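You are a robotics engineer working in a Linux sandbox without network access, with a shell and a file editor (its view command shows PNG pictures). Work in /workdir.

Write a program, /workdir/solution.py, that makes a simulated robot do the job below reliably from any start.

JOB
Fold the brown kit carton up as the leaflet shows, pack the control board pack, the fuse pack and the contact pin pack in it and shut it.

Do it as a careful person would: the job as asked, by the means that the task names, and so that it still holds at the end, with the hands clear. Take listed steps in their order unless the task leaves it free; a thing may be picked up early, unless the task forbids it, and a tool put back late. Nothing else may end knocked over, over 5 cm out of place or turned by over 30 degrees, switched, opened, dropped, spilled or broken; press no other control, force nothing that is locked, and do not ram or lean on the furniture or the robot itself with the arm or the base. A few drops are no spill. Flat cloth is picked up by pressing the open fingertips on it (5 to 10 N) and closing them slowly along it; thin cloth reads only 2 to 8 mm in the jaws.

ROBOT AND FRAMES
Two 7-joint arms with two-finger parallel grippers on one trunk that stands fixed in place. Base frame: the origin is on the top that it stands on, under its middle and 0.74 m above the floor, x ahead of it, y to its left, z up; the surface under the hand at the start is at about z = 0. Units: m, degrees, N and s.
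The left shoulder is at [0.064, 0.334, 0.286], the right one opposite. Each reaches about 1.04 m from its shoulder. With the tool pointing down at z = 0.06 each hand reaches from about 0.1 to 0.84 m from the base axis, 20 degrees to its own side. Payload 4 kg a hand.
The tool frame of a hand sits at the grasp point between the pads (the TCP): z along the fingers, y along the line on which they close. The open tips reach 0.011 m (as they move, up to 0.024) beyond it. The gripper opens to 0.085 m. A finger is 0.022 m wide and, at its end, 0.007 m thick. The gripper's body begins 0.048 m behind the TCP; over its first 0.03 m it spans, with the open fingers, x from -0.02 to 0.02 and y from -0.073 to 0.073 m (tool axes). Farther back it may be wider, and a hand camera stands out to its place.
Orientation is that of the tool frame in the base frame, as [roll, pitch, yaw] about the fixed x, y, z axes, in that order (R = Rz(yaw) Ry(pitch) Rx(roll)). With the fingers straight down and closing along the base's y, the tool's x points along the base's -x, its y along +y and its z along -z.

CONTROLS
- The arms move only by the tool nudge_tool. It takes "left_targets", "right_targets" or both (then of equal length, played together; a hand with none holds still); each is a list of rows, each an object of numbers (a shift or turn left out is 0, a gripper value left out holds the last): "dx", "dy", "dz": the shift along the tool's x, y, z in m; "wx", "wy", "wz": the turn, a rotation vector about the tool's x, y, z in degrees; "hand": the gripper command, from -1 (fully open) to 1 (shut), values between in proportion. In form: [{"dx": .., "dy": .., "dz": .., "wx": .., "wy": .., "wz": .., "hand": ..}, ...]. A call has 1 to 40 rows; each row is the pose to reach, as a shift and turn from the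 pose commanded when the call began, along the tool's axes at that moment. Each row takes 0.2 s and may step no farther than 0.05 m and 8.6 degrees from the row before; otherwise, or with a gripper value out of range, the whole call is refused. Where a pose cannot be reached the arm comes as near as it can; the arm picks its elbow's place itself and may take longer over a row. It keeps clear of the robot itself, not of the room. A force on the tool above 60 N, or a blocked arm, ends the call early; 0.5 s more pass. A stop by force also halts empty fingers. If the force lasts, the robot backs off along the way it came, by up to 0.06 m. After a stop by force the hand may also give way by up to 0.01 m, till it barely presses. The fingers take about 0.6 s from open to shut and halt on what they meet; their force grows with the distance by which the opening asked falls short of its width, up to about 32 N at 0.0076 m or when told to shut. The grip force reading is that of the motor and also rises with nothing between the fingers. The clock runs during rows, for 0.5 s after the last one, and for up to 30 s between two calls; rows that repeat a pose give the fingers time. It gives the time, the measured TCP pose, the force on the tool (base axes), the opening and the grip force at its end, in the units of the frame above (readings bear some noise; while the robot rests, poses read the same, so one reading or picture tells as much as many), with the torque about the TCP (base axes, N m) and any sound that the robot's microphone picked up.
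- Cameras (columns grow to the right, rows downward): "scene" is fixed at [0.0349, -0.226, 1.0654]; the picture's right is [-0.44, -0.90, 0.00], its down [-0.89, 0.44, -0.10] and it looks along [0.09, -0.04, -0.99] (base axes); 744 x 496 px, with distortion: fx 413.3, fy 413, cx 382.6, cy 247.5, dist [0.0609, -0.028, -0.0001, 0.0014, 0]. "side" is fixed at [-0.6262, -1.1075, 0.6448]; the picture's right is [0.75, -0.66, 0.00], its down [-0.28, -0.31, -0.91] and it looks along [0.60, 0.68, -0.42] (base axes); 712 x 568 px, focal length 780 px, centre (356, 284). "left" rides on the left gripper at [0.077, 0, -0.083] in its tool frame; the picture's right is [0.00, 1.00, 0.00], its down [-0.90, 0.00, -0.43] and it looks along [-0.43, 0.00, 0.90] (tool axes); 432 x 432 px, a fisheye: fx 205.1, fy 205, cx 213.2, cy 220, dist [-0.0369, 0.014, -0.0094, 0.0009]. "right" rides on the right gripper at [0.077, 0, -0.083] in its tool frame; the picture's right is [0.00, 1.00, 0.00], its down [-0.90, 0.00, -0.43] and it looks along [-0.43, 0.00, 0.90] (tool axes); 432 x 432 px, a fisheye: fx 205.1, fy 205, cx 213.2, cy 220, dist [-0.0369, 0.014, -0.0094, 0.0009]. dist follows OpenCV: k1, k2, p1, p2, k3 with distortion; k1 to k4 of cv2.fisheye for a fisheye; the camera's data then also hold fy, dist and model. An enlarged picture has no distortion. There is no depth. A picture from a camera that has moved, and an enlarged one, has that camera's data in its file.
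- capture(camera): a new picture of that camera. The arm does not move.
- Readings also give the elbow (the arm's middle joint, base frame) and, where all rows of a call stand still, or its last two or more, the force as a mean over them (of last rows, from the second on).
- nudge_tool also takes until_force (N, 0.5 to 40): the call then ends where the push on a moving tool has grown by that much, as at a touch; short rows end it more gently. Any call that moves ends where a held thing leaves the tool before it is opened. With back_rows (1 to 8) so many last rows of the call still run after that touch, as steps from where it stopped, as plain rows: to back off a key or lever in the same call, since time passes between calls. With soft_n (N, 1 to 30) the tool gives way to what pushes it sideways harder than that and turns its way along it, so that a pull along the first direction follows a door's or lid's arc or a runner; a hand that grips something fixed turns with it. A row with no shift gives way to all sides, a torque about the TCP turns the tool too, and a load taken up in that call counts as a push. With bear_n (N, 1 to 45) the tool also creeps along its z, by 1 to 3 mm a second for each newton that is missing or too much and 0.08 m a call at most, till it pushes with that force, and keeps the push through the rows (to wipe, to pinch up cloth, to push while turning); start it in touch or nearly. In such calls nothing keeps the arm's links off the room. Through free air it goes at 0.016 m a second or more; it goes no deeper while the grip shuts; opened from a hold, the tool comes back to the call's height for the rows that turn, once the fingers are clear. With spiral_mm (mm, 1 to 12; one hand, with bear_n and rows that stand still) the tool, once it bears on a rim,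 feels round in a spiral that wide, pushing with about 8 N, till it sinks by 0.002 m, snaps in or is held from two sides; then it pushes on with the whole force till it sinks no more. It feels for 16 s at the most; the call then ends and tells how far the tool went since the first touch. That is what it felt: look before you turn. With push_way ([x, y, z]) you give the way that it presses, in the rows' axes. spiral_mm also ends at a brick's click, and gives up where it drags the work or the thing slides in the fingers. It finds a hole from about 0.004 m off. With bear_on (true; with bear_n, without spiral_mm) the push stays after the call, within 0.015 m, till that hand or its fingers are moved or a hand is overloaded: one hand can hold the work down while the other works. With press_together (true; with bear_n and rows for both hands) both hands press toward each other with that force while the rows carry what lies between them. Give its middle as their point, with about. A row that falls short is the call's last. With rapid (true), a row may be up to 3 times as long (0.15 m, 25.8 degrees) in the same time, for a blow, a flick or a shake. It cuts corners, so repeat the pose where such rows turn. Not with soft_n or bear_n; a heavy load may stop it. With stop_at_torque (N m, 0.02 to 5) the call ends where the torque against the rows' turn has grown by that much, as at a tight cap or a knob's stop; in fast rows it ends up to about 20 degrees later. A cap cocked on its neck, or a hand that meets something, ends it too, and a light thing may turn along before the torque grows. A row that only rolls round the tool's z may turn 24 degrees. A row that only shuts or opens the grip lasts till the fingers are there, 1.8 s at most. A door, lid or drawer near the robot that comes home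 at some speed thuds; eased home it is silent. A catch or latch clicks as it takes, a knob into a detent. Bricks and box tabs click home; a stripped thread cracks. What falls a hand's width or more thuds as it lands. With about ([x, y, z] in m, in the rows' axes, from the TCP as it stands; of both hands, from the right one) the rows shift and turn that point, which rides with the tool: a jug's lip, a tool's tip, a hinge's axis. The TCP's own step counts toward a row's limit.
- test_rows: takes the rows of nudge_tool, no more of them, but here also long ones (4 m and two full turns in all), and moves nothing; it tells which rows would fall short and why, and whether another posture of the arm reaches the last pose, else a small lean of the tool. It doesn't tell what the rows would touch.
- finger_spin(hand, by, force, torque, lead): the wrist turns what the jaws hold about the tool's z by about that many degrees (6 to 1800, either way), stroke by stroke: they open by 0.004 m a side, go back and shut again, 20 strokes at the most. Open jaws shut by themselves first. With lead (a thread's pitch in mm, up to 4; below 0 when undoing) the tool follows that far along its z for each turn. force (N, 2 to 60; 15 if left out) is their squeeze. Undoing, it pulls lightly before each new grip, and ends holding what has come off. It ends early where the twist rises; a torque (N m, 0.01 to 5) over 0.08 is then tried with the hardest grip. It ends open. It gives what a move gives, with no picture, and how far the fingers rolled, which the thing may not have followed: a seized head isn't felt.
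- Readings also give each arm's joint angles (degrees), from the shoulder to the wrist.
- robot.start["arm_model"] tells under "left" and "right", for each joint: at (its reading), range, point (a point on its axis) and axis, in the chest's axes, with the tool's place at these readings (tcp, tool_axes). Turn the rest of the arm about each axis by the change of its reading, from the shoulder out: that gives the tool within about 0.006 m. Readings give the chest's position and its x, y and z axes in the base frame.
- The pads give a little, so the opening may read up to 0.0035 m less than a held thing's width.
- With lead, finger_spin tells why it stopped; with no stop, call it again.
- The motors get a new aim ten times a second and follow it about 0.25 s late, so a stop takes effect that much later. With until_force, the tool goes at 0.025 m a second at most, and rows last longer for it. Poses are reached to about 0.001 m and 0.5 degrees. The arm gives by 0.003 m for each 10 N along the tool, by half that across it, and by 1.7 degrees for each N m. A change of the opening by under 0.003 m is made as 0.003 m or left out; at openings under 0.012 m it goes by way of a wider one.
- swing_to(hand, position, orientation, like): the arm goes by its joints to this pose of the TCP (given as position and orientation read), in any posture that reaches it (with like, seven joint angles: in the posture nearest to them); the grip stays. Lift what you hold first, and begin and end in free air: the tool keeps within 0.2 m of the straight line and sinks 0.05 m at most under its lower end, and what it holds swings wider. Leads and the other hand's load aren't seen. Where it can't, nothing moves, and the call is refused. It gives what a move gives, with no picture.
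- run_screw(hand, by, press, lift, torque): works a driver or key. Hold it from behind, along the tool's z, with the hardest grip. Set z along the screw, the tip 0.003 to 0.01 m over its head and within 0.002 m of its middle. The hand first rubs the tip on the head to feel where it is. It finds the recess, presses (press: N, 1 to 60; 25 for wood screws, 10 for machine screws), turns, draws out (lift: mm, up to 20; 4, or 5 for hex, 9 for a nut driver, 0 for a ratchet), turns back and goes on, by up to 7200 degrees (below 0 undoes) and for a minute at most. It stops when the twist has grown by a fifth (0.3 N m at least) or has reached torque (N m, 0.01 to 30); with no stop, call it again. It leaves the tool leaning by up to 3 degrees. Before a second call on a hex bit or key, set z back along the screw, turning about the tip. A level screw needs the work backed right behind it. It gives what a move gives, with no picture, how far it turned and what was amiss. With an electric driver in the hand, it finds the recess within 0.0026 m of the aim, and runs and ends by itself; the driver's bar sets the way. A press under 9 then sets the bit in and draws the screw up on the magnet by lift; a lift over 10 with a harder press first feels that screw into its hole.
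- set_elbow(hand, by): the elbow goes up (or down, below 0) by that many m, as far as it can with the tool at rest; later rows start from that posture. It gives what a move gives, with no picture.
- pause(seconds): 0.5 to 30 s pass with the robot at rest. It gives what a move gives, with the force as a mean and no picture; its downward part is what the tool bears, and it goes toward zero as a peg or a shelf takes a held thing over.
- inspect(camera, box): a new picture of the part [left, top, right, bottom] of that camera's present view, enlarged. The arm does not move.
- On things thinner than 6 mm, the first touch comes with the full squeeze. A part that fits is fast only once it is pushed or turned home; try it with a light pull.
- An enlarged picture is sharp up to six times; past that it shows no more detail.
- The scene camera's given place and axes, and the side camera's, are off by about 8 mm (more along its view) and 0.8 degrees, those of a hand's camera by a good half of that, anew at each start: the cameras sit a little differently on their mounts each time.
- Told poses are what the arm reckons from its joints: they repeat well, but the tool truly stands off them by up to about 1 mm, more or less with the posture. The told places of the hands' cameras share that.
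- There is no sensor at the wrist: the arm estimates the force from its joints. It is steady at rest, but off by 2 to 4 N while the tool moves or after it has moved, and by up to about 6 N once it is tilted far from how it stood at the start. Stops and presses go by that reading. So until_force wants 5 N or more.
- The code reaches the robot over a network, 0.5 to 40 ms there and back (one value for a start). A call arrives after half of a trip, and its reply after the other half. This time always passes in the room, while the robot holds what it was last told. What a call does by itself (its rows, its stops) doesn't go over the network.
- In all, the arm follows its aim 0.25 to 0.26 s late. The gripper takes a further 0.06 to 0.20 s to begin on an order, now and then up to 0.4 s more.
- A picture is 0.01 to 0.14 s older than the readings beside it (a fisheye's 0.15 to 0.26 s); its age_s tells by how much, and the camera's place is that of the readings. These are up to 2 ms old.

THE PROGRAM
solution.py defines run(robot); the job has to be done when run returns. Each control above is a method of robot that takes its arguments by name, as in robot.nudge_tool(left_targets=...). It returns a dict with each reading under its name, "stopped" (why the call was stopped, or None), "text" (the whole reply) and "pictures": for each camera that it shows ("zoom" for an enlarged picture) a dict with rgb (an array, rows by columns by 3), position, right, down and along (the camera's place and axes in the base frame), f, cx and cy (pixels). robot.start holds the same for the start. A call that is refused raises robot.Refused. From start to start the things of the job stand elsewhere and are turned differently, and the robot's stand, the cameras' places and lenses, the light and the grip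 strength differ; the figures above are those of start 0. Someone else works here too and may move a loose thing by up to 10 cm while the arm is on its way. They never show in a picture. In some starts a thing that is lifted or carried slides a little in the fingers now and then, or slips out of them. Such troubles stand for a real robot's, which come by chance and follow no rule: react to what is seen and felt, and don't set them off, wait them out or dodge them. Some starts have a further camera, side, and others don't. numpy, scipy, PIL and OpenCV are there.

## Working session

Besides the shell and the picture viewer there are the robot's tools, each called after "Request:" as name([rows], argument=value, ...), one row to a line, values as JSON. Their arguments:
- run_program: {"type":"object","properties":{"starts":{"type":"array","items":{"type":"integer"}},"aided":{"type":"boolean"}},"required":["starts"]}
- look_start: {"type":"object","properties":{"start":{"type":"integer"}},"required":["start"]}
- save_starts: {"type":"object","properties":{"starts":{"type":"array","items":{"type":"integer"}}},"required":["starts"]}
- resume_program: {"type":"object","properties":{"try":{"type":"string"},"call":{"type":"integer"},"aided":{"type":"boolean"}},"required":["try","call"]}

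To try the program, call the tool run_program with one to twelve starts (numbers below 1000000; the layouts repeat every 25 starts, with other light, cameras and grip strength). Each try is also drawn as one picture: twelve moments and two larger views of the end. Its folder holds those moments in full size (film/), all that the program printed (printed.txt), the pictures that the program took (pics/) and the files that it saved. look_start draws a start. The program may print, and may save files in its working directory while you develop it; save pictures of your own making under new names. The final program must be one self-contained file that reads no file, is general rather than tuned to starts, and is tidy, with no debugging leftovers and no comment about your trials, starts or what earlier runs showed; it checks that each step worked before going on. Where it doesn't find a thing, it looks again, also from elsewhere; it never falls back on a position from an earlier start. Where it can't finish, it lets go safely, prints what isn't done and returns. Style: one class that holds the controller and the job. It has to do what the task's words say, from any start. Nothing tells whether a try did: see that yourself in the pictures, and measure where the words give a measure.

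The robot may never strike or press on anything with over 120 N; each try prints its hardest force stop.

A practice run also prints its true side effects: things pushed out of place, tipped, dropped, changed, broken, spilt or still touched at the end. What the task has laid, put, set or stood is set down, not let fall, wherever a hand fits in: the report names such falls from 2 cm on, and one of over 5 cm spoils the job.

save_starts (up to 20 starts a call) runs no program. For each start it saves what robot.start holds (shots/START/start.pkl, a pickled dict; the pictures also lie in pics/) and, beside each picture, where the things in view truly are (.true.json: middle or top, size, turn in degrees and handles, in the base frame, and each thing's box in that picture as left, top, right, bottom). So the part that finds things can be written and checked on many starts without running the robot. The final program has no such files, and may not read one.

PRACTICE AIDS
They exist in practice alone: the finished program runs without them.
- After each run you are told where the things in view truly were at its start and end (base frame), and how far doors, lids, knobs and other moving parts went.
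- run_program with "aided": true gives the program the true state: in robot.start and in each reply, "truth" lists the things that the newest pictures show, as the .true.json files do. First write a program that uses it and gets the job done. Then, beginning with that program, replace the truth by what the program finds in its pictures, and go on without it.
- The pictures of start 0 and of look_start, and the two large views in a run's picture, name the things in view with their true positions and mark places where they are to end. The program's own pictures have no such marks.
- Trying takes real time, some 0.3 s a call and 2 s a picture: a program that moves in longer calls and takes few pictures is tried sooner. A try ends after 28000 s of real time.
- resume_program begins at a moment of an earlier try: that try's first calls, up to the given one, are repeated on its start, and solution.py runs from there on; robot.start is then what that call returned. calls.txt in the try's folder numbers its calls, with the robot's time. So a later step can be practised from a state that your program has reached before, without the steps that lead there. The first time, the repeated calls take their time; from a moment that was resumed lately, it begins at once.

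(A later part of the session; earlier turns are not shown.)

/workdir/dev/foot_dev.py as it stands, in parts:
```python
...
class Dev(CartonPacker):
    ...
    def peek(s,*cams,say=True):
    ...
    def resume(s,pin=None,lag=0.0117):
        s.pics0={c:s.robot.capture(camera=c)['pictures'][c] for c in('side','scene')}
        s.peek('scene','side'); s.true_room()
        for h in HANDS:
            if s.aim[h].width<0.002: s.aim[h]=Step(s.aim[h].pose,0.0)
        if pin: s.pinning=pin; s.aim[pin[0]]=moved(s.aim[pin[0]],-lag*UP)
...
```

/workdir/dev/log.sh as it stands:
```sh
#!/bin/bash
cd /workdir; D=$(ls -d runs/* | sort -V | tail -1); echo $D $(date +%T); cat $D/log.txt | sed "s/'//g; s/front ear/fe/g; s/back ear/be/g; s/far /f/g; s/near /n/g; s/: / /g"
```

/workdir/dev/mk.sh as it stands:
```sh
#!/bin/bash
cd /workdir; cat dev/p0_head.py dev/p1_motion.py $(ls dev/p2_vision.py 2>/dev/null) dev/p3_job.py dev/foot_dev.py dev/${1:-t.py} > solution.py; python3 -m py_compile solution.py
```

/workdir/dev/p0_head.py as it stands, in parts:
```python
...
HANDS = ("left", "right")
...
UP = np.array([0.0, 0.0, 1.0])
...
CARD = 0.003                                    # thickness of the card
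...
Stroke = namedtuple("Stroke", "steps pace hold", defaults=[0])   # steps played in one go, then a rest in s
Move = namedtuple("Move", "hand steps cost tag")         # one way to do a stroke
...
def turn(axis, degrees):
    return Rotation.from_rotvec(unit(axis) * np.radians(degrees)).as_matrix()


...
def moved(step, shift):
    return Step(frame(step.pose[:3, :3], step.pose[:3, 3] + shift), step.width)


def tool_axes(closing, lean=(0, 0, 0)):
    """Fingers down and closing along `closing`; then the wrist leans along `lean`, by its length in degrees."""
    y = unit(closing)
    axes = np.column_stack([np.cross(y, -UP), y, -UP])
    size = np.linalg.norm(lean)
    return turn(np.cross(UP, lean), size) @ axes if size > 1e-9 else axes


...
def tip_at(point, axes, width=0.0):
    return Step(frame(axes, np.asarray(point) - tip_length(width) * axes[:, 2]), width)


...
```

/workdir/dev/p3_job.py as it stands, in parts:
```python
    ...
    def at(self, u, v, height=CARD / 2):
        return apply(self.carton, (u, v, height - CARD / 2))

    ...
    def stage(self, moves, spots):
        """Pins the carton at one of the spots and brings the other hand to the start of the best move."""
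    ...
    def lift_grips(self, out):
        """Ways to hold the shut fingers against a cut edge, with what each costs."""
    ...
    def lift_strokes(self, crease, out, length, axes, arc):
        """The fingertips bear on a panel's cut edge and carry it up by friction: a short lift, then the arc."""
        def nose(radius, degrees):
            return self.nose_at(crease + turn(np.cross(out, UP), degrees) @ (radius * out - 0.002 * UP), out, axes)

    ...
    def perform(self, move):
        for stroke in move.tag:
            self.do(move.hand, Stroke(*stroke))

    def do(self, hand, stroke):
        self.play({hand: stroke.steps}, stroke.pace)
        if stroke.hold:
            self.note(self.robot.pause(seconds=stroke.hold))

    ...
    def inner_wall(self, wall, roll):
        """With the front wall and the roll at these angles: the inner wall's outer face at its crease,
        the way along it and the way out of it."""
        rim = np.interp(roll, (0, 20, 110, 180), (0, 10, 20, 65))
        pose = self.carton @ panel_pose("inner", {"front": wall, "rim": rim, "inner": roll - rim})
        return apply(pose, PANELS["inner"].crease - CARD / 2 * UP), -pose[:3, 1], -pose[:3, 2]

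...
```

```bash
cd /workdir && cat dev/p3_job.py dev/foot_dev.py dev/t.py
```

```text
    # ------------------------------------------------------------------ the carton's frame

    def at(self, u, v, height=CARD / 2):
        return apply(self.carton, (u, v, height - CARD / 2))

    @property
    def across(self):
        return self.carton[:3, 0]

    @property
    def lengthwise(self):
        return self.carton[:3, 1]

    def crease(self, name, offset=0.0, angles=None):
        """A point of a panel's crease, the way outward and the way up from it when unfolded."""
        panel = PANELS[name]
        pose = self.carton @ panel_pose(panel.parent, self.angles if angles is None else angles)
        return apply(pose, panel.crease + offset * np.abs(np.cross(panel.way, UP))), pose[:3, :3] @ panel.way, pose[:3, 2]

    def closings(self):
        return self.across, -self.across, self.lengthwise, -self.lengthwise

    # ------------------------------------------------------------------ pinning the carton down

    def pin_moves(self, spots):
        moves = []
        for (u, v, cost), hand, closing in product(spots, HANDS, self.closings()):
            for lean in [np.zeros(3)] + [size * turn(UP, way) @ self.across for size in (16, 30) for way in range(0, 360, 45)]:
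                axes = tool_axes(closing, lean)
                down = tip_at(self.at(u, v, CARD) - tip_corner(axes, -UP), axes)
                moves.append(Move(hand, [moved(down, 0.085 * UP), down], cost + (np.linalg.norm(lean) / 45) ** 2, (u, v)))
        return moves

    def pin(self, plan, depth=0.014):
        hand, down = plan.move.hand, plan.move.steps[-1]
        self.play({hand: [moved(down, 0.012 * UP)]}, 0.025)
        self.pinning = (hand, plan.move.tag)
        if not self.play({hand: [moved(down, -depth * UP)]}, 0.006) or not depth - 0.006 < self.lag(hand)[2] < depth + 0.004:
            self.unpin()
            raise Stuck("the fingertip did not come down on the flat card")

    def unpin(self):
        if self.pinning:
            hand, self.pinning = self.pinning[0], None
            self.rise(hand)

    def rise(self, hand, height=0.09):
        now = self.aim[hand]
        self.play({hand: [moved(now, max(0.01, height - tip_of(now)[2]) * UP)]}, 0.025)

    def stage(self, moves, spots):
        """Pins the carton at one of the spots and brings the other hand to the start of the best move."""
        plans = self.plans(moves)
        if self.pinning and any(self.pinning[1] == spot[:2] for spot in spots):
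            cost, plan = self.best_beside(plans, OTHER[self.pinning[0]], [self.balls_now(self.pinning[0])])
            if plan and cost < plans[0].cost + 1.0 and self.travel(plan.move.hand, plan.joints[0], plan.move.steps[0].width):
                return plan.move
        cost, plan, pin = self.best_pair(plans, self.plans(self.pin_moves(spots), slack=0))
        if plan is None:
            raise Stuck("the two hands cannot both reach the carton")
        self.unpin()
        self.take_up(pin, plan)
        self.pin(pin)
        return plan.move

    # ------------------------------------------------------------------ folding a panel that lies flat

    def nose_at(self, point, out, axes):
        """The shut fingertips with their lower front edge at this point, facing against `out`."""
        corner = tip_corner(axes, -out - UP)
        return tip_at(point - corner - UP * (tip_corner(axes, -UP)[2] - corner[2]), axes)

    def lift_grips(self, out):
        """Ways to hold the shut fingers against a cut edge, with what each costs."""
        along = np.cross(out, UP)
        for sign, lean in product((1, -1), (4, 14, 24)):
            yield tool_axes(sign * along, -lean * out), lean / 40
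            yield tool_axes(sign * out, -lean * out), lean / 40 + 3
            for slant in (-10, 10):
                yield tool_axes(sign * out, slant * along - lean * out), lean / 40 + 4

    def lift_strokes(self, crease, out, length, axes, arc):
        """The fingertips bear on a panel's cut edge and carry it up by friction: a short lift, then the arc."""
        def nose(radius, degrees):
            return self.nose_at(crease + turn(np.cross(out, UP), degrees) @ (radius * out - 0.002 * UP), out, axes)

        down, touch = nose(length + 0.009, 0), nose(length - 0.008, 0)
        short = [nose(length - 0.009, a) for a in np.linspace(5, 31, 6)]
        return [([moved(down, 0.09 * UP), moved(down, 0.012 * UP)], 0.025), ([down, touch], 0.005), (short, 0.006, 3),
                ([moved(short[-1], 0.024 * out), moved(down, 0.008 * UP), down, nose(length - 0.005, 0)], 0.008),
                ([self.nose_at(point, out, axes) for point in arc], 0.008)]

    def fold_moves(self, name, offsets, length, angle):
        moves = []
        for offset, hand in product(offsets, HANDS):
            crease, out, up = self.crease(name, offset)
            arc = [crease + turn(np.cross(out, up), a) @ ((length - 0.009) * out - CARD / 2 * up)
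                   for a in np.linspace(6, angle, int(angle / 6))]
            for axes, cost in self.lift_grips(out):
                strokes = self.lift_strokes(crease, out, length, axes, arc)
                strokes[-1] += (7,)
                back = strokes[-1][0][:int(len(arc) * 0.5):-2]
                strokes.append((back + [moved(back[-1], 0.06 * UP)], 0.02))
                moves.append(Move(hand, sum((stroke[0] for stroke in strokes), []), 5 * abs(offset) + cost, strokes))
        return moves

    def perform(self, move):
        for stroke in move.tag:
            self.do(move.hand, Stroke(*stroke))

    def do(self, hand, stroke):
        self.play({hand: stroke.steps}, stroke.pace)
        if stroke.hold:
            self.note(self.robot.pause(seconds=stroke.hold))

    def fold_flat(self, name, offsets, length, angle, spots):
        self.perform(self.stage(self.fold_moves(name, offsets, length, angle), spots))
        self.angles[name] = settled(angle)
        self.update_obstacles()

    # ------------------------------------------------------------------ the front wall

    def inner_wall(self, wall, roll):
        """With the front wall and the roll at these angles: the inner wall's outer face at its crease,
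        the way along it and the way out of it."""
        rim = np.interp(roll, (0, 20, 110, 180), (0, 10, 20, 65))
        pose = self.carton @ panel_pose("inner", {"front": wall, "rim": rim, "inner": roll - rim})
        return apply(pose, PANELS["inner"].crease - CARD / 2 * UP), -pose[:3, 1], -pose[:3, 2]

    def bend_moves(self):
        """Shut fingers bend the inner wall's own crease. They bear toward it all the way, which spares the rim's."""
        moves, out = [], -self.lengthwise
        for hand, (axes, cost) in product(HANDS, self.lift_grips(out)):
            arc = []
            for roll in np.linspace(14, 134, 21):
                crease, along, normal = self.inner_wall(0, roll)
                below = np.interp(roll, (45, 100, 135), (0.008, 0.014, 0.018))
                arc.append(crease + 0.04 * along + below * (axes[:, 2] if normal @ axes[:, 2] > 0 else -along))
            strokes = self.lift_strokes(self.at(0, -0.128), out, 0.0482, axes, arc)
            arc = strokes.pop()[0]
            back = arc[-2:8:-2]
            strokes += [(arc[:7], 0.008), (arc[7:14], 0.008), (arc[14:], 0.008, 5), (back + [moved(back[-1], 0.01 * out + 0.05 * UP)], 0.015)]
            moves.append(Move(hand, sum((stroke[0] for stroke in strokes), []), cost, strokes))
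        return moves

    def roll_moves(self):
        """The back of the shut fingers stands the front wall up and rolls the inner wall over the ears, till its tabs drop."""
        moves, out = [], -self.lengthwise
        path = [(84 * k, 78 + 32 * k, 0.029) for k in np.linspace(0, 1, 13)] + [(86, 122, 0.03), (88, 135, 0.031), (90, 150, 0.031), (90, 165, 0.03)]
        for hand, sign, lean, slant in product(HANDS, (1, -1), (4, 14), (0, -10, 10)):
            axes = tool_axes(sign * out, slant * self.across - lean * out)

            def against(point, normal):
                return tip_at(point + 0.0105 * (normal + axes[:, 2]), axes)

            arc = []
            for wall, roll, reach in path:
                crease, along, normal = self.inner_wall(wall, roll)
                arc.append(against(crease + reach * along, normal))
            start = moved(arc[0], 0.018 * out)
            tuck = [against(self.at(0, v, height), -out) for v, height in ((-0.069, 0.024), (-0.075, 0.025), (-0.075, 0.019), (-0.075, 0.013))]
            away = moved(tuck[-1], -0.016 * out)
            strokes = [([moved(start, 0.07 * UP), start], 0.025), (arc[:7], 0.008), (arc[7:13], 0.008), (arc[13:15], 0.005), (arc[15:], 0.005),
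                       *[([step], 0.003) for step in tuck], ([away, moved(away, 0.08 * UP)], 0.02)]
            moves.append(Move(hand, sum((stroke[0] for stroke in strokes), []), (slant / 16) ** 2 + (14 - lean) / 10, strokes))
        return moves

    # ------------------------------------------------------------------ dragging

    def drag(self, shift, spots):
        shift = np.r_[shift, 0.0]
        moves = [Move(m.hand, [moved(m.steps[0], shift), *(moved(m.steps[1], k * shift) for k in (1, 0.66, 0.33, 0)), m.steps[0]][::-1], m.cost, m.tag)
                 for m in self.pin_moves(spots)]
        plan = self.plans(moves, slack=0)[0]
        self.unpin()
        self.take_up(plan)
        hand, down = plan.move.hand, plan.move.steps[1]
        self.pin(Plan(Move(hand, [down], 0, plan.move.tag), None, None, 0), 0.008)
        self.play({hand: [moved(self.aim[hand], shift + 0.003 * unit(shift))]}, 0.005)
        self.play({hand: [moved(self.aim[hand], -0.003 * unit(shift))]}, 0.012)
        self.unpin()
        self.carton[:3, 3] += shift
        self.update_obstacles()

    # ------------------------------------------------------------------ the ears

    def ear_moves(self, name, angle):
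        moves = []
        crease, out, up = self.crease(name)
        inward, side = unit(up * (1, 1, 0)), self.crease(PANELS[name].parent)[0]
        hinge = side + out * (out @ (crease - side)) + 0.01 * UP - 0.0012 * inward
        for hand, closing, lean in product(HANDS, self.closings(), [np.zeros(3), 12 * inward, 12 * out, -12 * out]):
            axes, arc = tool_axes(closing, lean), []
            for degrees in np.linspace(-28, angle, 19):
                fold = turn(np.cross(out, inward), degrees)
                push = fold @ inward
                arc.append(tip_at(hinge + 0.042 * fold @ out - CARD / 2 * push - tip_corner(axes, push) * (1, 1, 0), axes))
            back = arc[-2:9:-2]
            strokes = [([moved(arc[0], 0.08 * UP), arc[0]], 0.025), (arc, 0.015, 5), (back + [moved(back[-1], 0.08 * UP)], 0.02)]
            moves.append(Move(hand, sum((stroke[0] for stroke in strokes), []), (np.linalg.norm(lean) / 20) ** 2, strokes))
        return moves

    def fold_ear(self, name, angle, spots):
        self.perform(self.stage(self.ear_moves(name, angle), spots))
        self.angles[name] = settled(angle)
        self.update_obstacles()

    def pack_points(self, name):
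        return self.packs[name]


import time as _t
from PIL import Image
np.set_printoptions(precision=4,suppress=True,linewidth=200)
_LOG=open('log.txt','w')
def print(*a):
    _LOG.write(' '.join(map(str,a))+'\n');_LOG.flush()
class Spy:
    def __init__(s,r): s.r=r;s.start=r.start;s.Refused=r.Refused;s.truth={};s.n=0;s.take(r.start);s.verbose=False
    def take(s,r):
        s.fresh={t['name'].replace('brown kit carton ',''):t for t in r.get('truth') or []}; s.truth.update(s.fresh)
    def __getattr__(s,k):
        def f(**a):
            try: r=getattr(s.r,k)(**a)
            except s.Refused as e:
                print('  REFUSED',k,a.get('hand'),str(e)[:160]); raise
            s.n+=1; s.take(r)
            ex=[l for l in r['text'].split('\n') if not l.startswith(('time','left_','right_','chest','left joints','right joints')) and 'of its own' not in l]
            ex=[e for e in ex if e and e!='taken']
            if ex: print('  #%d'%s.n,k,[e[:200] for e in ex])
            return r
        return f
class Dev(CartonPacker):
    loud=False
    def __init__(s,robot):
        super().__init__(Spy(robot))
    def local(s,p): return np.round(apply(np.linalg.inv(s.carton),p)*1000+(0,0,1.5),1)
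    def play(s,paths,pace=0.02,**o):
        ok=super().play(paths,pace,**o)
        if s.loud or not ok:
            for h in paths: print('  #%d t%.0f'%(s.robot.n,s.state['time']),h[0],'tip',s.local(tip_of(s.measured(h))),'lag',np.round(s.carton[:3,:3].T@s.lag(h)*1000,1),'F',np.round(s.carton[:3,:3].T@s.state[h+'_force'],0),'w',s.state[h+'_grip_width'],'' if ok else ('SHORT',s.state[h+'_joint angles']))
        return ok
    def names(s):
        far='right' if s.side>0 else 'left'; near='left' if s.side>0 else 'right'
        m={'front':'front wall','rim':'wall top','inner':'inner wall','back':'back wall','lid':'lid','flap':'lid flap'}
        for e,t in(('far',far),('near',near)):
            m.update({e+' side':t+' side',e+' front ear':t+' front ear',e+' back ear':t+' back ear',e+' wing':t+' lid wing'})
        return m
    def peek(s,*cams,say=True):
        seen={}
        if type(s.robot.r).__name__=='Fake' and s.robot.n>1: return {}
        for c in cams or ('scene',):
            s.robot.capture(camera=c); seen.update(s.robot.fresh)
        s.true_pose(seen)
        got={k:seen[n]['now'] for k,n in s.names().items() if n in seen}
        s.angles.update(got); s.update_obstacles()
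        if say: print('#%d t%.0f'%(s.robot.n,s.state['time']),'TRUE',s.carton[:2,3],round(s.yaw,1),{k:v for k,v in got.items() if abs(v)>0.6})
        return got
    def true_pose(s,seen):
        T=seen.get('brown kit carton') or s.robot.truth['brown kit carton']; a=np.radians(T['yaw']); s.side=1 if np.cos(a)>0 else -1
        c=np.array(T['centre'][:2]); 
        src=[(0,0)];dst=[c]
        for n,p in(('front wall',(0,-.0767)),('back wall',(0,.0767)),('right side',(.0916,0)),('left side',(-.0916,0))):
            if n in seen: src.append(p);dst.append(seen[n]['pivot'][:2])
        def res(x):
            R=np.array([[np.cos(x[2]),-np.sin(x[2])],[np.sin(x[2]),np.cos(x[2])]])
            return np.r_[(np.array(src)@R.T+x[:2]-dst).ravel(),0.1*(x[2]-a)]
        x=least_squares(res,[*c,a]).x; a=x[2]; s.yaw=np.degrees(a)
        s.carton=frame(np.column_stack([s.side*np.array([np.cos(a),np.sin(a),0]),(-np.sin(a),np.cos(a),0),UP]),(*x[:2],CARD/2))
        s.update_obstacles()
    def zoom(s,cam,p,half=0.16):
        c=s.robot.start['pictures'].get(cam) if hasattr(s,'pics0')==False else s.pics0[cam]
        if c is None or cam in HANDS: c=s.robot.capture(camera=cam)['pictures'][cam]
        q=(np.array(p)-c['position'])@np.array([c['right'],c['down'],c['along']]).T
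        u,v,w=c['cx']+c['f']*q[0]/q[2],c['cy']+c['f']*q[1]/q[2],c['f']*half/q[2]; H,W=c['rgb'].shape[:2]
        s.robot.inspect(camera=cam,box=[int(max(0,u-w)),int(max(0,v-.75*w)),int(min(W-1,u+w)),int(min(H-1,v+.75*w))])
    def stage(s,moves,spots):
        t=_t.time(); m=super().stage(moves,spots)
        z=lambda st:np.round(s.carton[:3,:3].T@st.pose[:3,2],2).tolist()+np.round(s.carton[:3,:3].T@st.pose[:3,1],0).tolist()
        print('#%d stage'%s.robot.n,m.hand,z(m.steps[0]),np.round(np.degrees(s.joints(m.hand))),'pin',s.pinning,z(s.aim[s.pinning[0]]),'F',s.state[s.pinning[0]+'_force'],'%.0fs'%(_t.time()-t))
        return m
    def resume(s,pin=None,lag=0.0117):
        s.pics0={c:s.robot.capture(camera=c)['pictures'][c] for c in('side','scene')}
        s.peek('scene','side'); s.true_room()
        for h in HANDS:
            if s.aim[h].width<0.002: s.aim[h]=Step(s.aim[h].pose,0.0)
        if pin: s.pinning=pin; s.aim[pin[0]]=moved(s.aim[pin[0]],-lag*UP)
    watch=None
    def do(s,hand,stroke):
            super().do(hand,stroke)
            if s.watch is not None: s.zoom('side',*s.watch); print('     ',{k:s.robot.fresh[n]['now'] for k,n in s.names().items() if n in s.robot.fresh and abs(s.robot.fresh[n]['now'])>0.6})
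    def true_room(s):
        s.room=[];s.packs={}
        for n,t in s.robot.truth.items():
            if 'size' not in t or 'carton' in n or n=='inside': continue
            a=np.radians(t['yaw']);T=frame(turn(UP,t['yaw']),(*t['centre'][:2],0));x,y,z=t['size'];x/=2;y/=2
            if n=='leaflet': s.room.append(apply(T,fill(np.array([(-x,-y,0),(x,-y,0),(x,-y+.135,z),(-x,-y+.135,z)]),0.015)))
            else: s.room.append(apply(T,fill(np.array([(-x,-y,z),(x,-y,z),(x,y,z),(-x,y,z)]),0.015)))
        s.update_obstacles()
def run(robot):
    d=Dev(robot)
    try: trial(d)
    except Stuck as e: print('STUCK',e)
    except Exception:
        import traceback; print(traceback.format_exc())
def trial(d):
    d.resume(('left',(0,0.055)),0.0092); d.loud=True; d.rise('right')
    back=[(u,v,0) for u in(0,) for v in(0.055,0.075,0.09)]
    m=d.stage(d.bend_moves(),back)
    for k,st in enumerate(m.tag):
        d.watch=(d.at(0,-0.06,0.03),0.13) if k>=4 else None
        d.do(m.hand,Stroke(*st))
    d.peek('scene','side')
    d.perform(d.stage(d.roll_moves(),back))
    d.peek('scene','side')
```

View /workdir/start0/pics/000_scene.png

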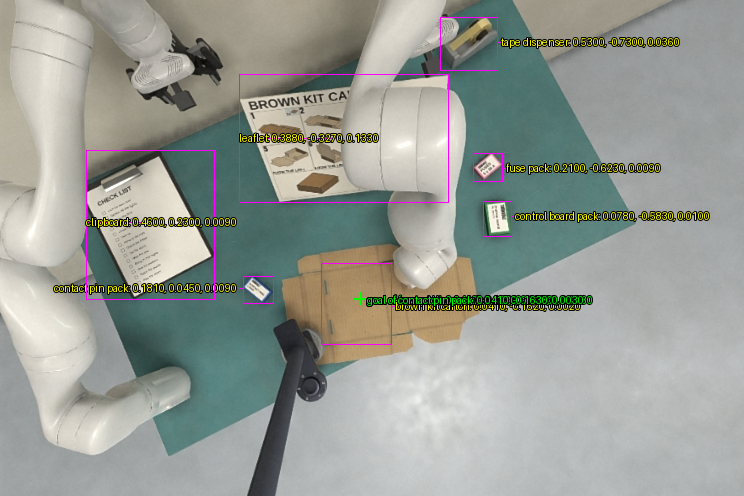

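View /workdir/start0/pics/000_side.png

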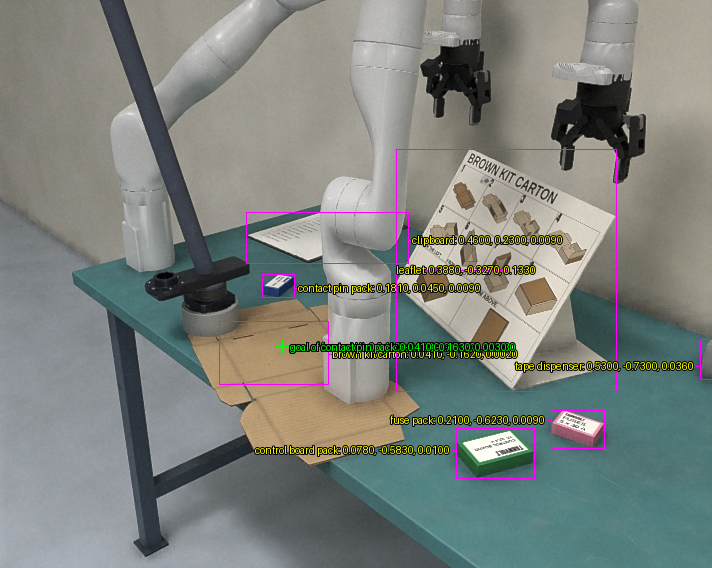

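View /workdir/dev/blank.png

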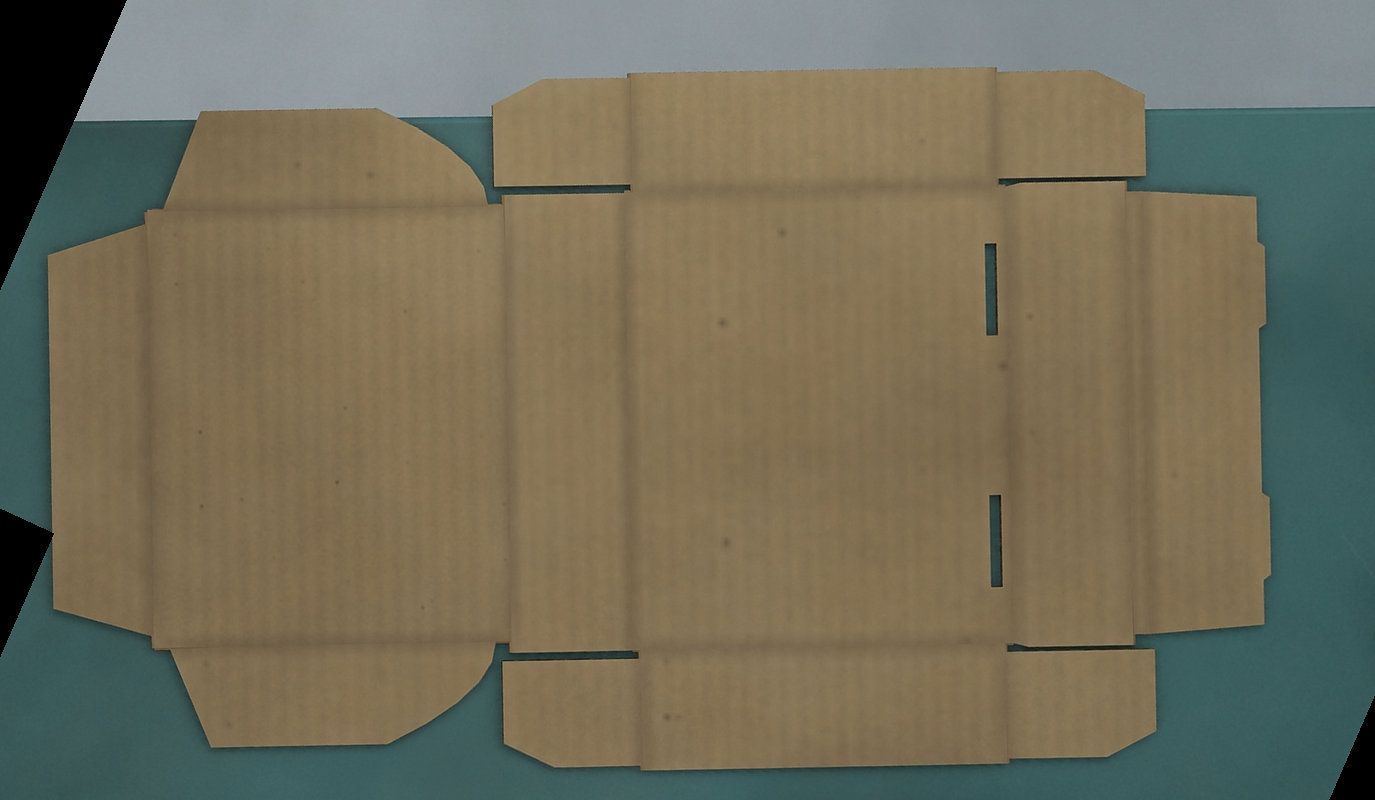

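```bash
cd /workdir && dev/log.sh; cat dev/zs.py dev/common.py dev/fake.py; ls runs/034_start5 runs/034_start5/pics; cat runs/034_start5/calls.txt | tail -30
```

```text
runs/034_start5 10:23:34
#4 t334 TRUE [ 0.256  -0.0186] 2.9 {rim 4.9, inner 2.7, fside 77.2, ffe 84.2, fbe 84.0, nside 79.3, nfe 85.0, nbe 84.0}
  #5 t335 r tip [  0.2 -74.1  90.7] lag [-0.2 -0.3  0.7] F [-1.  1. -1.] w 0.0 
#6 stage right [0.0, -0.41, -0.91, -1.0, -0.0, -0.0] [  60.   23.   11.  128.   16.   48. -150.] pin (left, (0, 0.055)) [-0.35, -0.36, -0.86, 0.0, -1.0, 0.0] F [-0.9, 2.0, 26.5] 9s
  #7 t343 r tip [  -0.3 -195.8   15.7] lag [-0.4 -0.4 -0.3] F [0. 1. 1.] w 0.0 
  #8 t345 r tip [  -2.  -189.7    4.9] lag [ -1.9 -10.9   0.7] F [  2. -16.   5.] w 0.0 
  #9 t347 r tip [  -2.3 -181.3   25.6] lag [-2.1 -8.1  0.9] F [ -1. -11.   5.] w 0.0 
  #11 t352 r tip [  -0.8 -189.8    4.7] lag [-0.8 -8.2  0.6] F [  4. -12.   4.] w 0.0 
  #12 t354 r tip [  -0.6 -177.8   30.6] lag [-0.6 -6.1  1.1] F [ 3. -9.  3.] w 0.0 
      {front 1.3, rim 23.3, inner 17.9, fside 77.2, ffe 84.2, fbe 84.0, nside 79.3, nfe 85.0, nbe 84.0}
  #14 t356 r tip [  -0.3 -148.5   37. ] lag [-0.3 -2.   1. ] F [ 1. -1.  3.] w 0.0 
      {rim 30.8, inner 58.9, fside 77.2, ffe 84.2, fbe 84.0, nside 79.3, nfe 85.0, nbe 84.0}
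  #16 t358 r tip [  -0.1 -127.4   28.4] lag [-0.1 -1.5  1.7] F [ 0. -2.  5.] w 0.0 
      {rim 26.9, inner 98.7, fside 77.2, ffe 84.2, fbe 84.0, nside 79.3, nfe 85.0, nbe 84.0}
  #19 t366 r tip [  -0.  -171.8   84.9] lag [-0.1 -0.1  0.3] F [ 0.  2. -2.] w 0.0 
      {front 1.1, rim 13.8, inner 55.7, fside 77.2, ffe 84.2, fbe 84.0, nside 79.3, nfe 85.0, nbe 84.0}
#22 t366 TRUE [ 0.2548 -0.0174] 2.2 {front 1.1, rim 13.8, inner 55.7, fside 77.2, ffe 84.2, fbe 84.0, nside 79.3, nfe 85.0, nbe 84.0}
  #23 t371 l tip [-9.4 46.4 90.2] lag [-0.4 -0.9  0.3] F [-0. -1. -2.] w 0.0 
  #26 t378 l tip [-10.2  84.5  21. ] lag [-0.4  0.4 -0.4] F [ 0.  0. -1.] w 0.0 
  #27 t380 l tip [-9.1 84.1  6.7] lag [ 0.6  0.2 11.2] F [-0.  2. 31.] w 0.0 
#27 stage right [-0.0, -0.24, -0.97, 0.0, -1.0, 0.0] [ 53.  19.   6. 130.  12.  41. -55.] pin (left, (0, 0.09)) [-0.35, -0.35, -0.87, 0.0, -1.0, 0.0] F [-0.5, 1.8, 30.6] 17s
  #28 t381 r tip [  -0.6 -169.5   18.8] lag [-0.6 -0.2 -0.2] F [ 2.  2. -0.] w 0.0 
      {front 1.1, rim 13.8, inner 55.7, fside 77.2, ffe 84.2, fbe 84.0, nside 79.3, nfe 85.0, nbe 84.0}
  #30 t385 r tip [  -0.4 -105.8   57.9] lag [-0.4 -0.1  0.1] F [-0.  0. -0.] w 0.0 
      {front 4.5, rim 21.2, inner 91.3, back 2.0, fside 77.2, ffe 84.2, fbe 83.9, nside 79.3, nfe 85.0, nbe 84.0}
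  #32 t388 r tip [ -0.1 -51.9  50.3] lag [-0.1 -0.2  0.3] F [ 1.  1. -1.] w 0.0 
      {rim 12.4, inner 55.6, fside 77.2, ffe 84.1, fbe 83.9, nside 79.3, nfe 85.0, nbe 84.0}
  #34 t389 r tip [  0.  -46.9  32.7] lag [ 0.1 -0.5  0.4] F [-0.  2.  0.] w 0.0 
      {rim 12.4, inner 55.6, fside 77.2, ffe 84.1, fbe 83.9, nside 79.3, nfe 85.0, nbe 84.0}
  #36 t390 r tip [  0.  -54.8  17. ] lag [ 0.1 -0.3 -0.1] F [-0.  2.  1.] w 0.0 
      {rim 12.4, inner 55.6, fside 77.2, ffe 84.1, fbe 83.9, nside 79.3, nfe 85.0, nbe 84.0}
  #38 t392 r tip [ -0.  -61.4  13.7] lag [ 0.  -0.4 -0.1] F [-0.  1.  1.] w 0.0 
      {rim 12.4, inner 55.6, fside 77.2, ffe 84.1, fbe 83.9, nside 79.3, nfe 85.0, nbe 84.0}
  #40 t393 r tip [  0.1 -66.7  14.6] lag [ 0.1  0.3 -0.2] F [0. 1. 0.] w 0.0 
      {rim 12.4, inner 55.6, fside 77.2, ffe 84.1, fbe 83.9, nside 79.3, nfe 85.0, nbe 84.0}
  #42 t394 r tip [ -0.2 -67.6   8.7] lag [-0.2 -0.5 -0.1] F [ 0.  1. -0.] w 0.0 
      {rim 12.4, inner 55.6, fside 77.2, ffe 84.1, fbe 83.9, nside 79.3, nfe 85.0, nbe 84.0}
  #44 t395 r tip [ -0.5 -67.5   4. ] lag [-0.5 -0.4  1.2] F [-0. -0.  4.] w 0.0 
      {rim 12.4, inner 55.6, fside 77.2, ffe 84.1, fbe 83.9, nside 79.3, nfe 85.0, nbe 84.0}
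  #46 t396 r tip [  0.  -51.3  83.7] lag [-0.  -0.3  0.9] F [-0.  1. -1.] w 0.0 
      {rim 12.4, inner 55.6, fside 77.2, ffe 84.1, fbe 83.9, nside 79.3, nfe 84.9, nbe 84.0}
#49 t396 TRUE [ 0.255  -0.0174] 2.2 {rim 12.4, inner 55.6, fside 77.2, ffe 84.1, fbe 83.9, nside 79.3, nfe 84.9, nbe 84.0}
import sys,glob,os
from PIL import Image,ImageDraw
D=sys.argv[1] if len(sys.argv)>1 and sys.argv[1]!='-' else sorted(glob.glob('/workdir/runs/*'))[-1]
pat=sys.argv[2] if len(sys.argv)>2 else 'zoom'
F=sorted(glob.glob(D+'/pics/*'+pat+'.png'),key=lambda f:int(os.path.basename(f).split('_')[0]))
if len(sys.argv)>3: F=eval('F['+sys.argv[3]+']')
n=len(F);cols=min(n,3 if n>4 else 2);W=1500//cols if n>1 else 900
ims=[Image.open(f) for f in F];ims=[i.resize((W,int(i.height*W/i.width)),Image.LANCZOS) for i in ims];H=max(i.height for i in ims)
S=Image.new('RGB',(W*cols,H*((n+cols-1)//cols)))
for k,(i,f) in enumerate(zip(ims,F)): ImageDraw.Draw(i).text((4,4),os.path.basename(f),fill=(255,0,0),font_size=16); S.paste(i,(k%cols*W,k//cols*H))
S.save('/workdir/dev/s1.png'); print(n)
import json,pickle,glob,numpy as np,cv2
def start(i): return pickle.load(open(f'/workdir/shots/{i}/start.pkl','rb'))
def truth(i):
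    T={}
    for f in glob.glob(f'/workdir/shots/{i}/pics/*.true.json'):
        for t in json.load(open(f))['things']: T[t['name'].replace('brown kit carton ','')]=t
    return T
def load(path):
    c=json.load(open(path+'.json')); c['rgb']=cv2.imread(path+'.png')[:,:,::-1].copy(); return c
def project(c,P):
    P=np.asarray(P,float); R=np.array([c['right'],c['down'],c['along']]); q=(P-np.array(c['position']))@R.T
    z=np.maximum(q[...,2],1e-6); x=q[...,0]/z; y=q[...,1]/z; d=c.get('dist')
    if c.get('model')=='fisheye':
        r=np.hypot(q[...,0],q[...,1]); t=np.arctan2(r,q[...,2]); t2=t*t
        s=t*(1+t2*(d[0]+t2*(d[1]+t2*(d[2]+t2*d[3]))))/np.maximum(r,1e-9); x=q[...,0]*s; y=q[...,1]*s
    elif d is not None:
        r2=x*x+y*y; k=1+r2*(d[0]+r2*(d[1]+r2*d[4])); x,y=x*k+2*d[2]*x*y+d[3]*(r2+2*x*x),y*k+d[2]*(r2+2*y*y)+2*d[3]*x*y
    return np.stack([c['cx']+c['f']*x,c['cy']+c.get('fy',c['f'])*y],-1)
def ortho(c,x0,x1,y0,y1,res,z=0.0,M=None):
    # picture: up = +x, left = +y
    X,Y=np.meshgrid(np.arange(x1,x0,-res),np.arange(y1,y0,-res),indexing='ij')
    P=np.stack([X,Y,np.full_like(X,z)],-1)
    if M is not None: P=P@M[:3,:3].T+M[:3,3]
    uv=project(c,P).astype(np.float32)
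    return cv2.remap(c['rgb'],uv[...,0],uv[...,1],cv2.INTER_CUBIC)
# offline stand-in: kinematics only, for checking the planner
import sys,os; sys.path.insert(0,'/workdir/dev'); os.chdir('/tmp')
from common import *
src=open('/workdir/solution.py').read(); G={}; exec(compile(src,'solution.py','exec'),G); globals().update({k:v for k,v in G.items() if k not in('print','project','run')})
import builtins; G['print']=builtins.print
class Fake:
    class Refused(Exception): pass
    def __init__(s,i):
        s.start=start(i); s.T=truth(i); s.start['truth']=s.tr(); s.k=CartonPacker(s); s.q={h:s.k.joints(h) for h in HANDS}; s.cmd={h:s.k.aim[h].pose for h in HANDS}; s.w={h:.085 for h in HANDS}; s.t=0
    def tr(s): return [dict(t) for t in s.T.values()]
    def reply(s,text=''):
        r=dict(stopped=None,text=text,time=s.t,truth=s.tr(),pictures=s.start['pictures'])
        for h in HANDS:
            T=s.cmd[h].copy(); low=tip_of(Step(T,s.w[h]))[2]+tip_corner(T[:3,:3],-UP)[2]
            if low<-0.004: T[2,3]+=0.003-low
            r.update({h+'_position':T[:3,3].tolist(),h+'_orientation':Rotation.from_matrix(T[:3,:3]).as_euler('xyz',degrees=True).tolist(),h+'_force':[0,0,0],h+'_grip_width':s.w[h],h+'_joint angles':np.degrees(s.q[h]).round(1).tolist()})
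        return r
    def nudge_tool(s,**a):
        text=''
        for h in HANDS:
            C=s.cmd[h]
            for r in a.get(h+'_targets',[]):
                T=C@frame(Rotation.from_rotvec([r['wx'],r['wy'],r['wz']],degrees=True).as_matrix(),[r['dx'],r['dy'],r['dz']])
                q,m=s.k.inverse(h,s.q[h][None],T[None],4); s.q[h]=q[0]; s.cmd[h]=T; s.w[h]=(1-r['hand'])/2*WIDE
                if m[0]>0.003: text='out of reach'; break
        s.t+=0.5+0.2*max(len(a.get(h+'_targets',[])) for h in HANDS)
        return s.reply(text)
    def swing_to(s,hand,position,orientation,like):
        s.t+=0.7+np.abs(np.radians(like)-s.q[hand]).max(); s.q[hand]=np.radians(like); s.cmd[hand]=s.k.forward(hand,s.q[hand])[0]; return s.reply()
    def capture(s,**a): return s.reply()
    inspect=pause=capture
if __name__=='__main__':
    G['run'](Fake(int(sys.argv[1])))
runs/034_start5:
calls.txt
film
film.png
log.txt
pics
printed.txt
solution.py

runs/034_start5/pics:
183_side.json
183_side.png
184_scene.json
184_scene.png
185_scene.json
185_scene.png
186_side.json
186_side.png
196_zoom.json
196_zoom.png
198_zoom.json
198_zoom.png
201_zoom.json
201_zoom.png
203_zoom.json
203_zoom.png
204_scene.json
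204_scene.png
205_side.json
205_side.png
212_zoom.json
212_zoom.png
214_zoom.json
214_zoom.png
217_zoom.json
217_zoom.png
219_zoom.json
219_zoom.png
221_zoom.json
221_zoom.png
223_zoom.json
223_zoom.png
225_zoom.json
225_zoom.png
227_zoom.json
227_zoom.png
229_zoom.json
229_zoom.png
231_zoom.json
231_zoom.png
232_scene.json
232_scene.png
233_side.json
233_side.png
165 366.4 s inspect
166 366.4 s capture
167 366.5 s capture
168 370.7 s nudge_tool
169 371.7 s swing_to
170 377.2 s swing_to
171 378.4 s nudge_tool
172 379.9 s nudge_tool
173 381.2 s nudge_tool
174 381.2 s inspect
175 384.8 s nudge_tool
176 384.8 s inspect
177 387.7 s nudge_tool
178 387.7 s inspect
179 389.1 s nudge_tool
180 389.1 s inspect
181 390.4 s nudge_tool
182 390.4 s inspect
183 391.6 s nudge_tool
184 391.6 s inspect
185 392.7 s nudge_tool
186 392.8 s inspect
187 393.7 s nudge_tool
188 393.7 s inspect
189 394.6 s nudge_tool
190 394.7 s inspect
191 396.2 s nudge_tool
192 396.2 s inspect
193 396.3 s capture
194 396.3 s capture
```

```bash
cd /workdir
python3 - <<'E'
import re
s=open('dev/p3_job.py').read()
a=s.index('    def roll_moves(self):'); b=s.index('    # ------------------------------------------------------------------ dragging')
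new='''    def front_moves(self):
        """Shut fingers lift the front wall by the corner that the bent inner wall makes, and stand it up against the ears."""
        moves = []
        crease, out, up = self.crease("front")
        arc = [crease + turn(np.cross(out, up), a) @ (np.interp(a, (30, 80), (0.047, 0.038)) * out - CARD / 2 * up)
               for a in np.linspace(6, 90, 15)]
        for hand, (axes, cost) in product(HANDS, self.lift_grips(out)):
            strokes = self.lift_strokes(crease, out, 0.056, axes, arc, 0.026)
            strokes[-1] += (5,)
            back = strokes[-1][0][:5:-2]
            strokes.append((back + [moved(back[-1], 0.02 * out), moved(back[-1], 0.02 * out + 0.07 * UP)], 0.02))
            moves.append(Move(hand, sum((stroke[0] for stroke in strokes), []), cost, strokes))
        return moves

    def roll_moves(self):
        """The back of the shut fingers rolls the inner wall over the ears, till its tabs drop."""
        moves, out = [], -self.lengthwise
        path = [(40, 55), (51, 70), (58, 78), (65, 85), (72, 92), (78, 100), (82, 108), (85, 116), (87, 124), (88, 132), (90, 140), (90, 150), (90, 160), (90, 170)]
        for hand, sign, lean, slant in product(HANDS, (1, -1), (0,), (0, -10, 10)):
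            axes = tool_axes(sign * out, slant * self.across - lean * out)

            def against(point, normal):
                share = normal @ axes[:, 1]
                return tip_at(point + 0.004 * (normal + axes[:, 2]) + 0.0075 * np.clip(share / 0.4, -1, 1) * axes[:, 1], axes)

            arc = []
            for wall, roll in path:
                crease, along, normal = self.inner_wall(wall, roll)
                arc.append(against(crease + 0.034 * along, normal))
            tuck = [against(self.at(0, v, height), -out) for v, height in ((-0.070, 0.021), (-0.075, 0.021), (-0.075, 0.016), (-0.075, 0.012), (-0.075, 0.007))]
            away = moved(tuck[-1], -0.016 * out)
            strokes = [([moved(arc[0], 0.04 * UP), arc[0]], 0.025), (arc[:6], 0.008), (arc[6:10], 0.008), (arc[10:], 0.005),
                       *[([step], 0.003) for step in tuck], ([away, moved(away, 0.08 * UP)], 0.02)]
            moves.append(Move(hand, sum((stroke[0] for stroke in strokes), []), (slant / 16) ** 2, strokes))
        return moves

'''
s=s[:a]+new+s[b:]
s=s.replace('def lift_strokes(self, crease, out, length, axes, arc):','def lift_strokes(self, crease, out, length, axes, arc, gap=0.009):').replace('nose(length + 0.009, 0), nose(length - 0.008, 0)','nose(length + gap, 0), nose(length - 0.008, 0)')
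open('dev/p3_job.py','w').write(s)
E
sed -n 160,170p runs/034_start5/calls.txt
cat > dev/t.py <<'E'
def trial(d):
    d.resume(('left',(0,0.055)),0.0092); d.loud=True
    back=[(u,v,0) for u in(0,) for v in(0.055,0.075,0.09)]
    m=d.stage(d.front_moves(),back)
    for k,st in enumerate(m.tag):
        d.watch=(d.at(0,-0.06,0.03),0.13) if k>=2 else None
        d.do(m.hand,Stroke(*st))
    d.peek('scene','side')
    d.perform(d.stage(d.roll_moves(),back))
    d.peek('scene','side')
E
dev/mk.sh
```

```text
160 356.4 s inspect
161 358.3 s nudge_tool
162 363.9 s pause
163 363.9 s inspect
164 366.4 s nudge_tool
165 366.4 s inspect
166 366.4 s capture
167 366.5 s capture
168 370.7 s nudge_tool
169 371.7 s swing_to
170 377.2 s swing_to
```

Request:
resume_program(try="runs/034_start5", call=165, aided=true)

```text
start 5: the program ran to its end; ended at 393 s after 19 calls; force stops 0; side effects: kit is still touched; picture: runs/035_start5/film.png
truly, at the start (base frame, m): brown kit carton middle [0.224, -0.134, 0.002], turned -3.0 degrees; control board pack middle [0.197, 0.263, 0.01], turned 39.0 degrees; brown kit carton inside top [0.224, -0.132, 0.003], turned -3.0 degrees; fuse pack middle [0.318, 0.268, 0.009], turned -61.0 degrees; contact pin pack middle [0.278, -0.442, 0.009], turned 5.0 degrees; brown kit carton right lid wing middle [0.34, 0.059, 0.002], turned to 0.0 degrees (shut 90.0, open 0.0); brown kit carton right back ear middle [0.344, -0.04, 0.002], turned to 0.0 degrees (shut 90.0, open 0.0); brown kit carton right front ear middle [0.333, -0.243, 0.002], turned to -0.0 degrees (shut 90.0, open 0.0); brown kit carton right side middle [0.339, -0.14, 0.002], turned to 0.0 degrees (shut 90.0, open 0.0); brown kit carton lid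 middle [0.234, 0.062, 0.002], turned to 0.0 degrees (shut 90.0, open 0.0); brown kit carton back wall middle [0.229, -0.034, 0.002], turned to -0.0 degrees (shut 90.0, open 0.0); brown kit carton lid flap middle [0.239, 0.153, 0.002], turned to 0.0 degrees (shut 90.0, open 0.0); brown kit carton inner wall middle [0.215, -0.289, 0.002], turned to 0.0 degrees (shut 90.0, open 0.0); brown kit carton wall top middle [0.217, -0.262, 0.002], turned to -0.0 degrees (shut 90.0, open 0.0); brown kit carton front wall middle [0.218, -0.235, 0.002], turned to -0.0 degrees (shut 90.0, open 0.0); brown kit carton left lid wing middle [0.129, 0.071, 0.002], turned to 0.0 degrees (shut 90.0, open 0.0)
truly, at the end (base frame, m): brown kit carton middle [0.255, -0.017, 0.001], turned 2.0 degrees; control board pack middle [0.198, 0.317, 0.01], turned 2.0 degrees; brown kit carton inside top [0.255, -0.015, 0.003], turned 2.0 degrees; fuse pack middle [0.339, 0.288, 0.009], turned -66.0 degrees; contact pin pack middle [0.278, -0.442, 0.009], turned 5.0 degrees; brown kit carton back wall middle [0.251, 0.084, 0.002], turned to 0.3 degrees (shut 90.0, open 0.0); brown kit carton left back ear middle [0.183, 0.057, 0.03], turned to 84.0 degrees (shut 90.0, open 0.0); brown kit carton inner wall middle [0.258, -0.115, 0.065], turned to 55.6 degrees (shut 90.0, open 0.0); brown kit carton right back ear middle [0.323, 0.061, 0.031], turned to 83.9 degrees (shut 90.0, open 0.0); brown kit carton wall top middle [0.258, -0.125, 0.042], turned to 13.9 degrees (shut 90.0, open 0.0); brown kit carton left side middle [0.159, -0.02, 0.025], turned to 79.3 degrees (shut 90.0, open 0.0); brown kit carton right side middle [0.351, -0.014, 0.025], turned to 77.2 degrees (shut 90.0, open 0.0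); brown kit carton front wall middle [0.258, -0.109, 0.02], turned to 50.9 degrees (shut 90.0, open 0.0); brown kit carton right front ear middle [0.326, -0.091, 0.031], turned to 84.3 degrees (shut 90.0, open 0.0); brown kit carton left front ear middle [0.19, -0.095, 0.031], turned to 85.1 degrees (shut 90.0, open 0.0); brown kit carton lid middle [0.248, 0.179, 0.002], turned to -0.3 degrees (shut 90.0, open 0.0)
truly, parts that move: brown kit carton right lid wing turns from 90 (shut) to 0 (open) degrees: 0 at the start, 0 to 0 on the way, 0 at the end; brown kit carton right back ear turns from 90 (shut) to 0 (open) degrees: 0 at the start, 0 to 84 on the way, 83.9 at the end; brown kit carton right front ear turns from 90 (shut) to 0 (open) degrees: -0 at the start, -0 to 92.7 on the way, 84.3 at the end; brown kit carton right side turns from 90 (shut) to 0 (open) degrees: 0 at the start, 0 to 77.2 on the way, 77.2 at the end; brown kit carton lid turns from 90 (shut) to 0 (open) degrees: 0 at the start, -0.3 to 0 on the way, -0.3 at the end; brown kit carton back wall turns from 90 (shut) to 0 (open) degrees: -0 at the start, -0 to 0.3 on the way, 0.3 at the end; brown kit carton lid flap turns from 90 (shut) to 0 (open) degrees: 0 at the start, 0 to 0 on the way, 0 at the end; brown kit carton inner wall turns from 90 (shut) to 0 (open) degrees: 0 at the start, 0 to 98.7 on the way, 55.6 at the end
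```

```bash
cd /workdir && dev/log.sh
```

```text
runs/035_start5 10:31:34
#4 t366 TRUE [ 0.2548 -0.0174] 2.2 {front 1.1, rim 13.8, inner 55.7, fside 77.2, ffe 84.2, fbe 84.0, nside 79.3, nfe 85.0, nbe 84.0}
#5 stage right [-0.0, -0.24, -0.97, -1.0, 0.0, 0.0] [  54.   19.    8.  130.   11.   42. -144.] pin (left, (0, 0.055)) [-0.35, -0.36, -0.86, 0.0, -1.0, 0.0] F [-0.5, 5.6, 27.8] 4s
  #6 t370 r tip [  -0.2 -169.3   14.2] lag [-0.2  0.1  0.1] F [ 0.  1. -0.] w 0.0 
  #7 t373 r tip [  -0.4 -143.3    3. ] lag [-0.3 -7.6  0.8] F [  4. -13.   5.] w 0.0 
  #8 t374 r tip [  -1.1 -135.6   26.5] lag [-1.  -6.5 -0.2] F [ -0. -11.   3.] w 0.0 
      {front 28.2, rim 22.7, inner 65.8, fside 77.2, ffe 84.2, fbe 83.9, nside 79.3, nfe 85.0, nbe 84.0}
  #11 t381 r tip [  -0.4 -144.1    2.9] lag [-0.3 -5.5  0.7] F [  3. -10.   4.] w 0.0 
      {front 11.1, rim 20.3, inner 80.4, fside 77.2, ffe 84.2, fbe 83.9, nside 79.3, nfe 85.0, nbe 84.0}
  #13 t384 r tip [ -0.3 -90.1  41.9] lag [-0.3 -1.1 -0.2] F [-1. -2.  2.] w 0.0 
      {front 90.9, rim 14.0, inner 55.6, fside 77.2, ffe 92.7, fbe 83.9, nside 79.3, nfe 92.3, nbe 84.0}
  #16 t392 r tip [  -0.  -141.7  103.6] lag [-0.  -0.   0.6] F [ 1.  1. -1.] w 0.0 
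      {front 50.9, rim 13.9, inner 55.6, fside 77.2, ffe 84.3, fbe 83.9, nside 79.3, nfe 85.1, nbe 84.0}
#19 t392 TRUE [ 0.2546 -0.0172] 1.9 {front 50.9, rim 13.9, inner 55.6, fside 77.2, ffe 84.3, fbe 83.9, nside 79.3, nfe 85.1, nbe 84.0}
STUCK the two hands cannot both reach the carton
```

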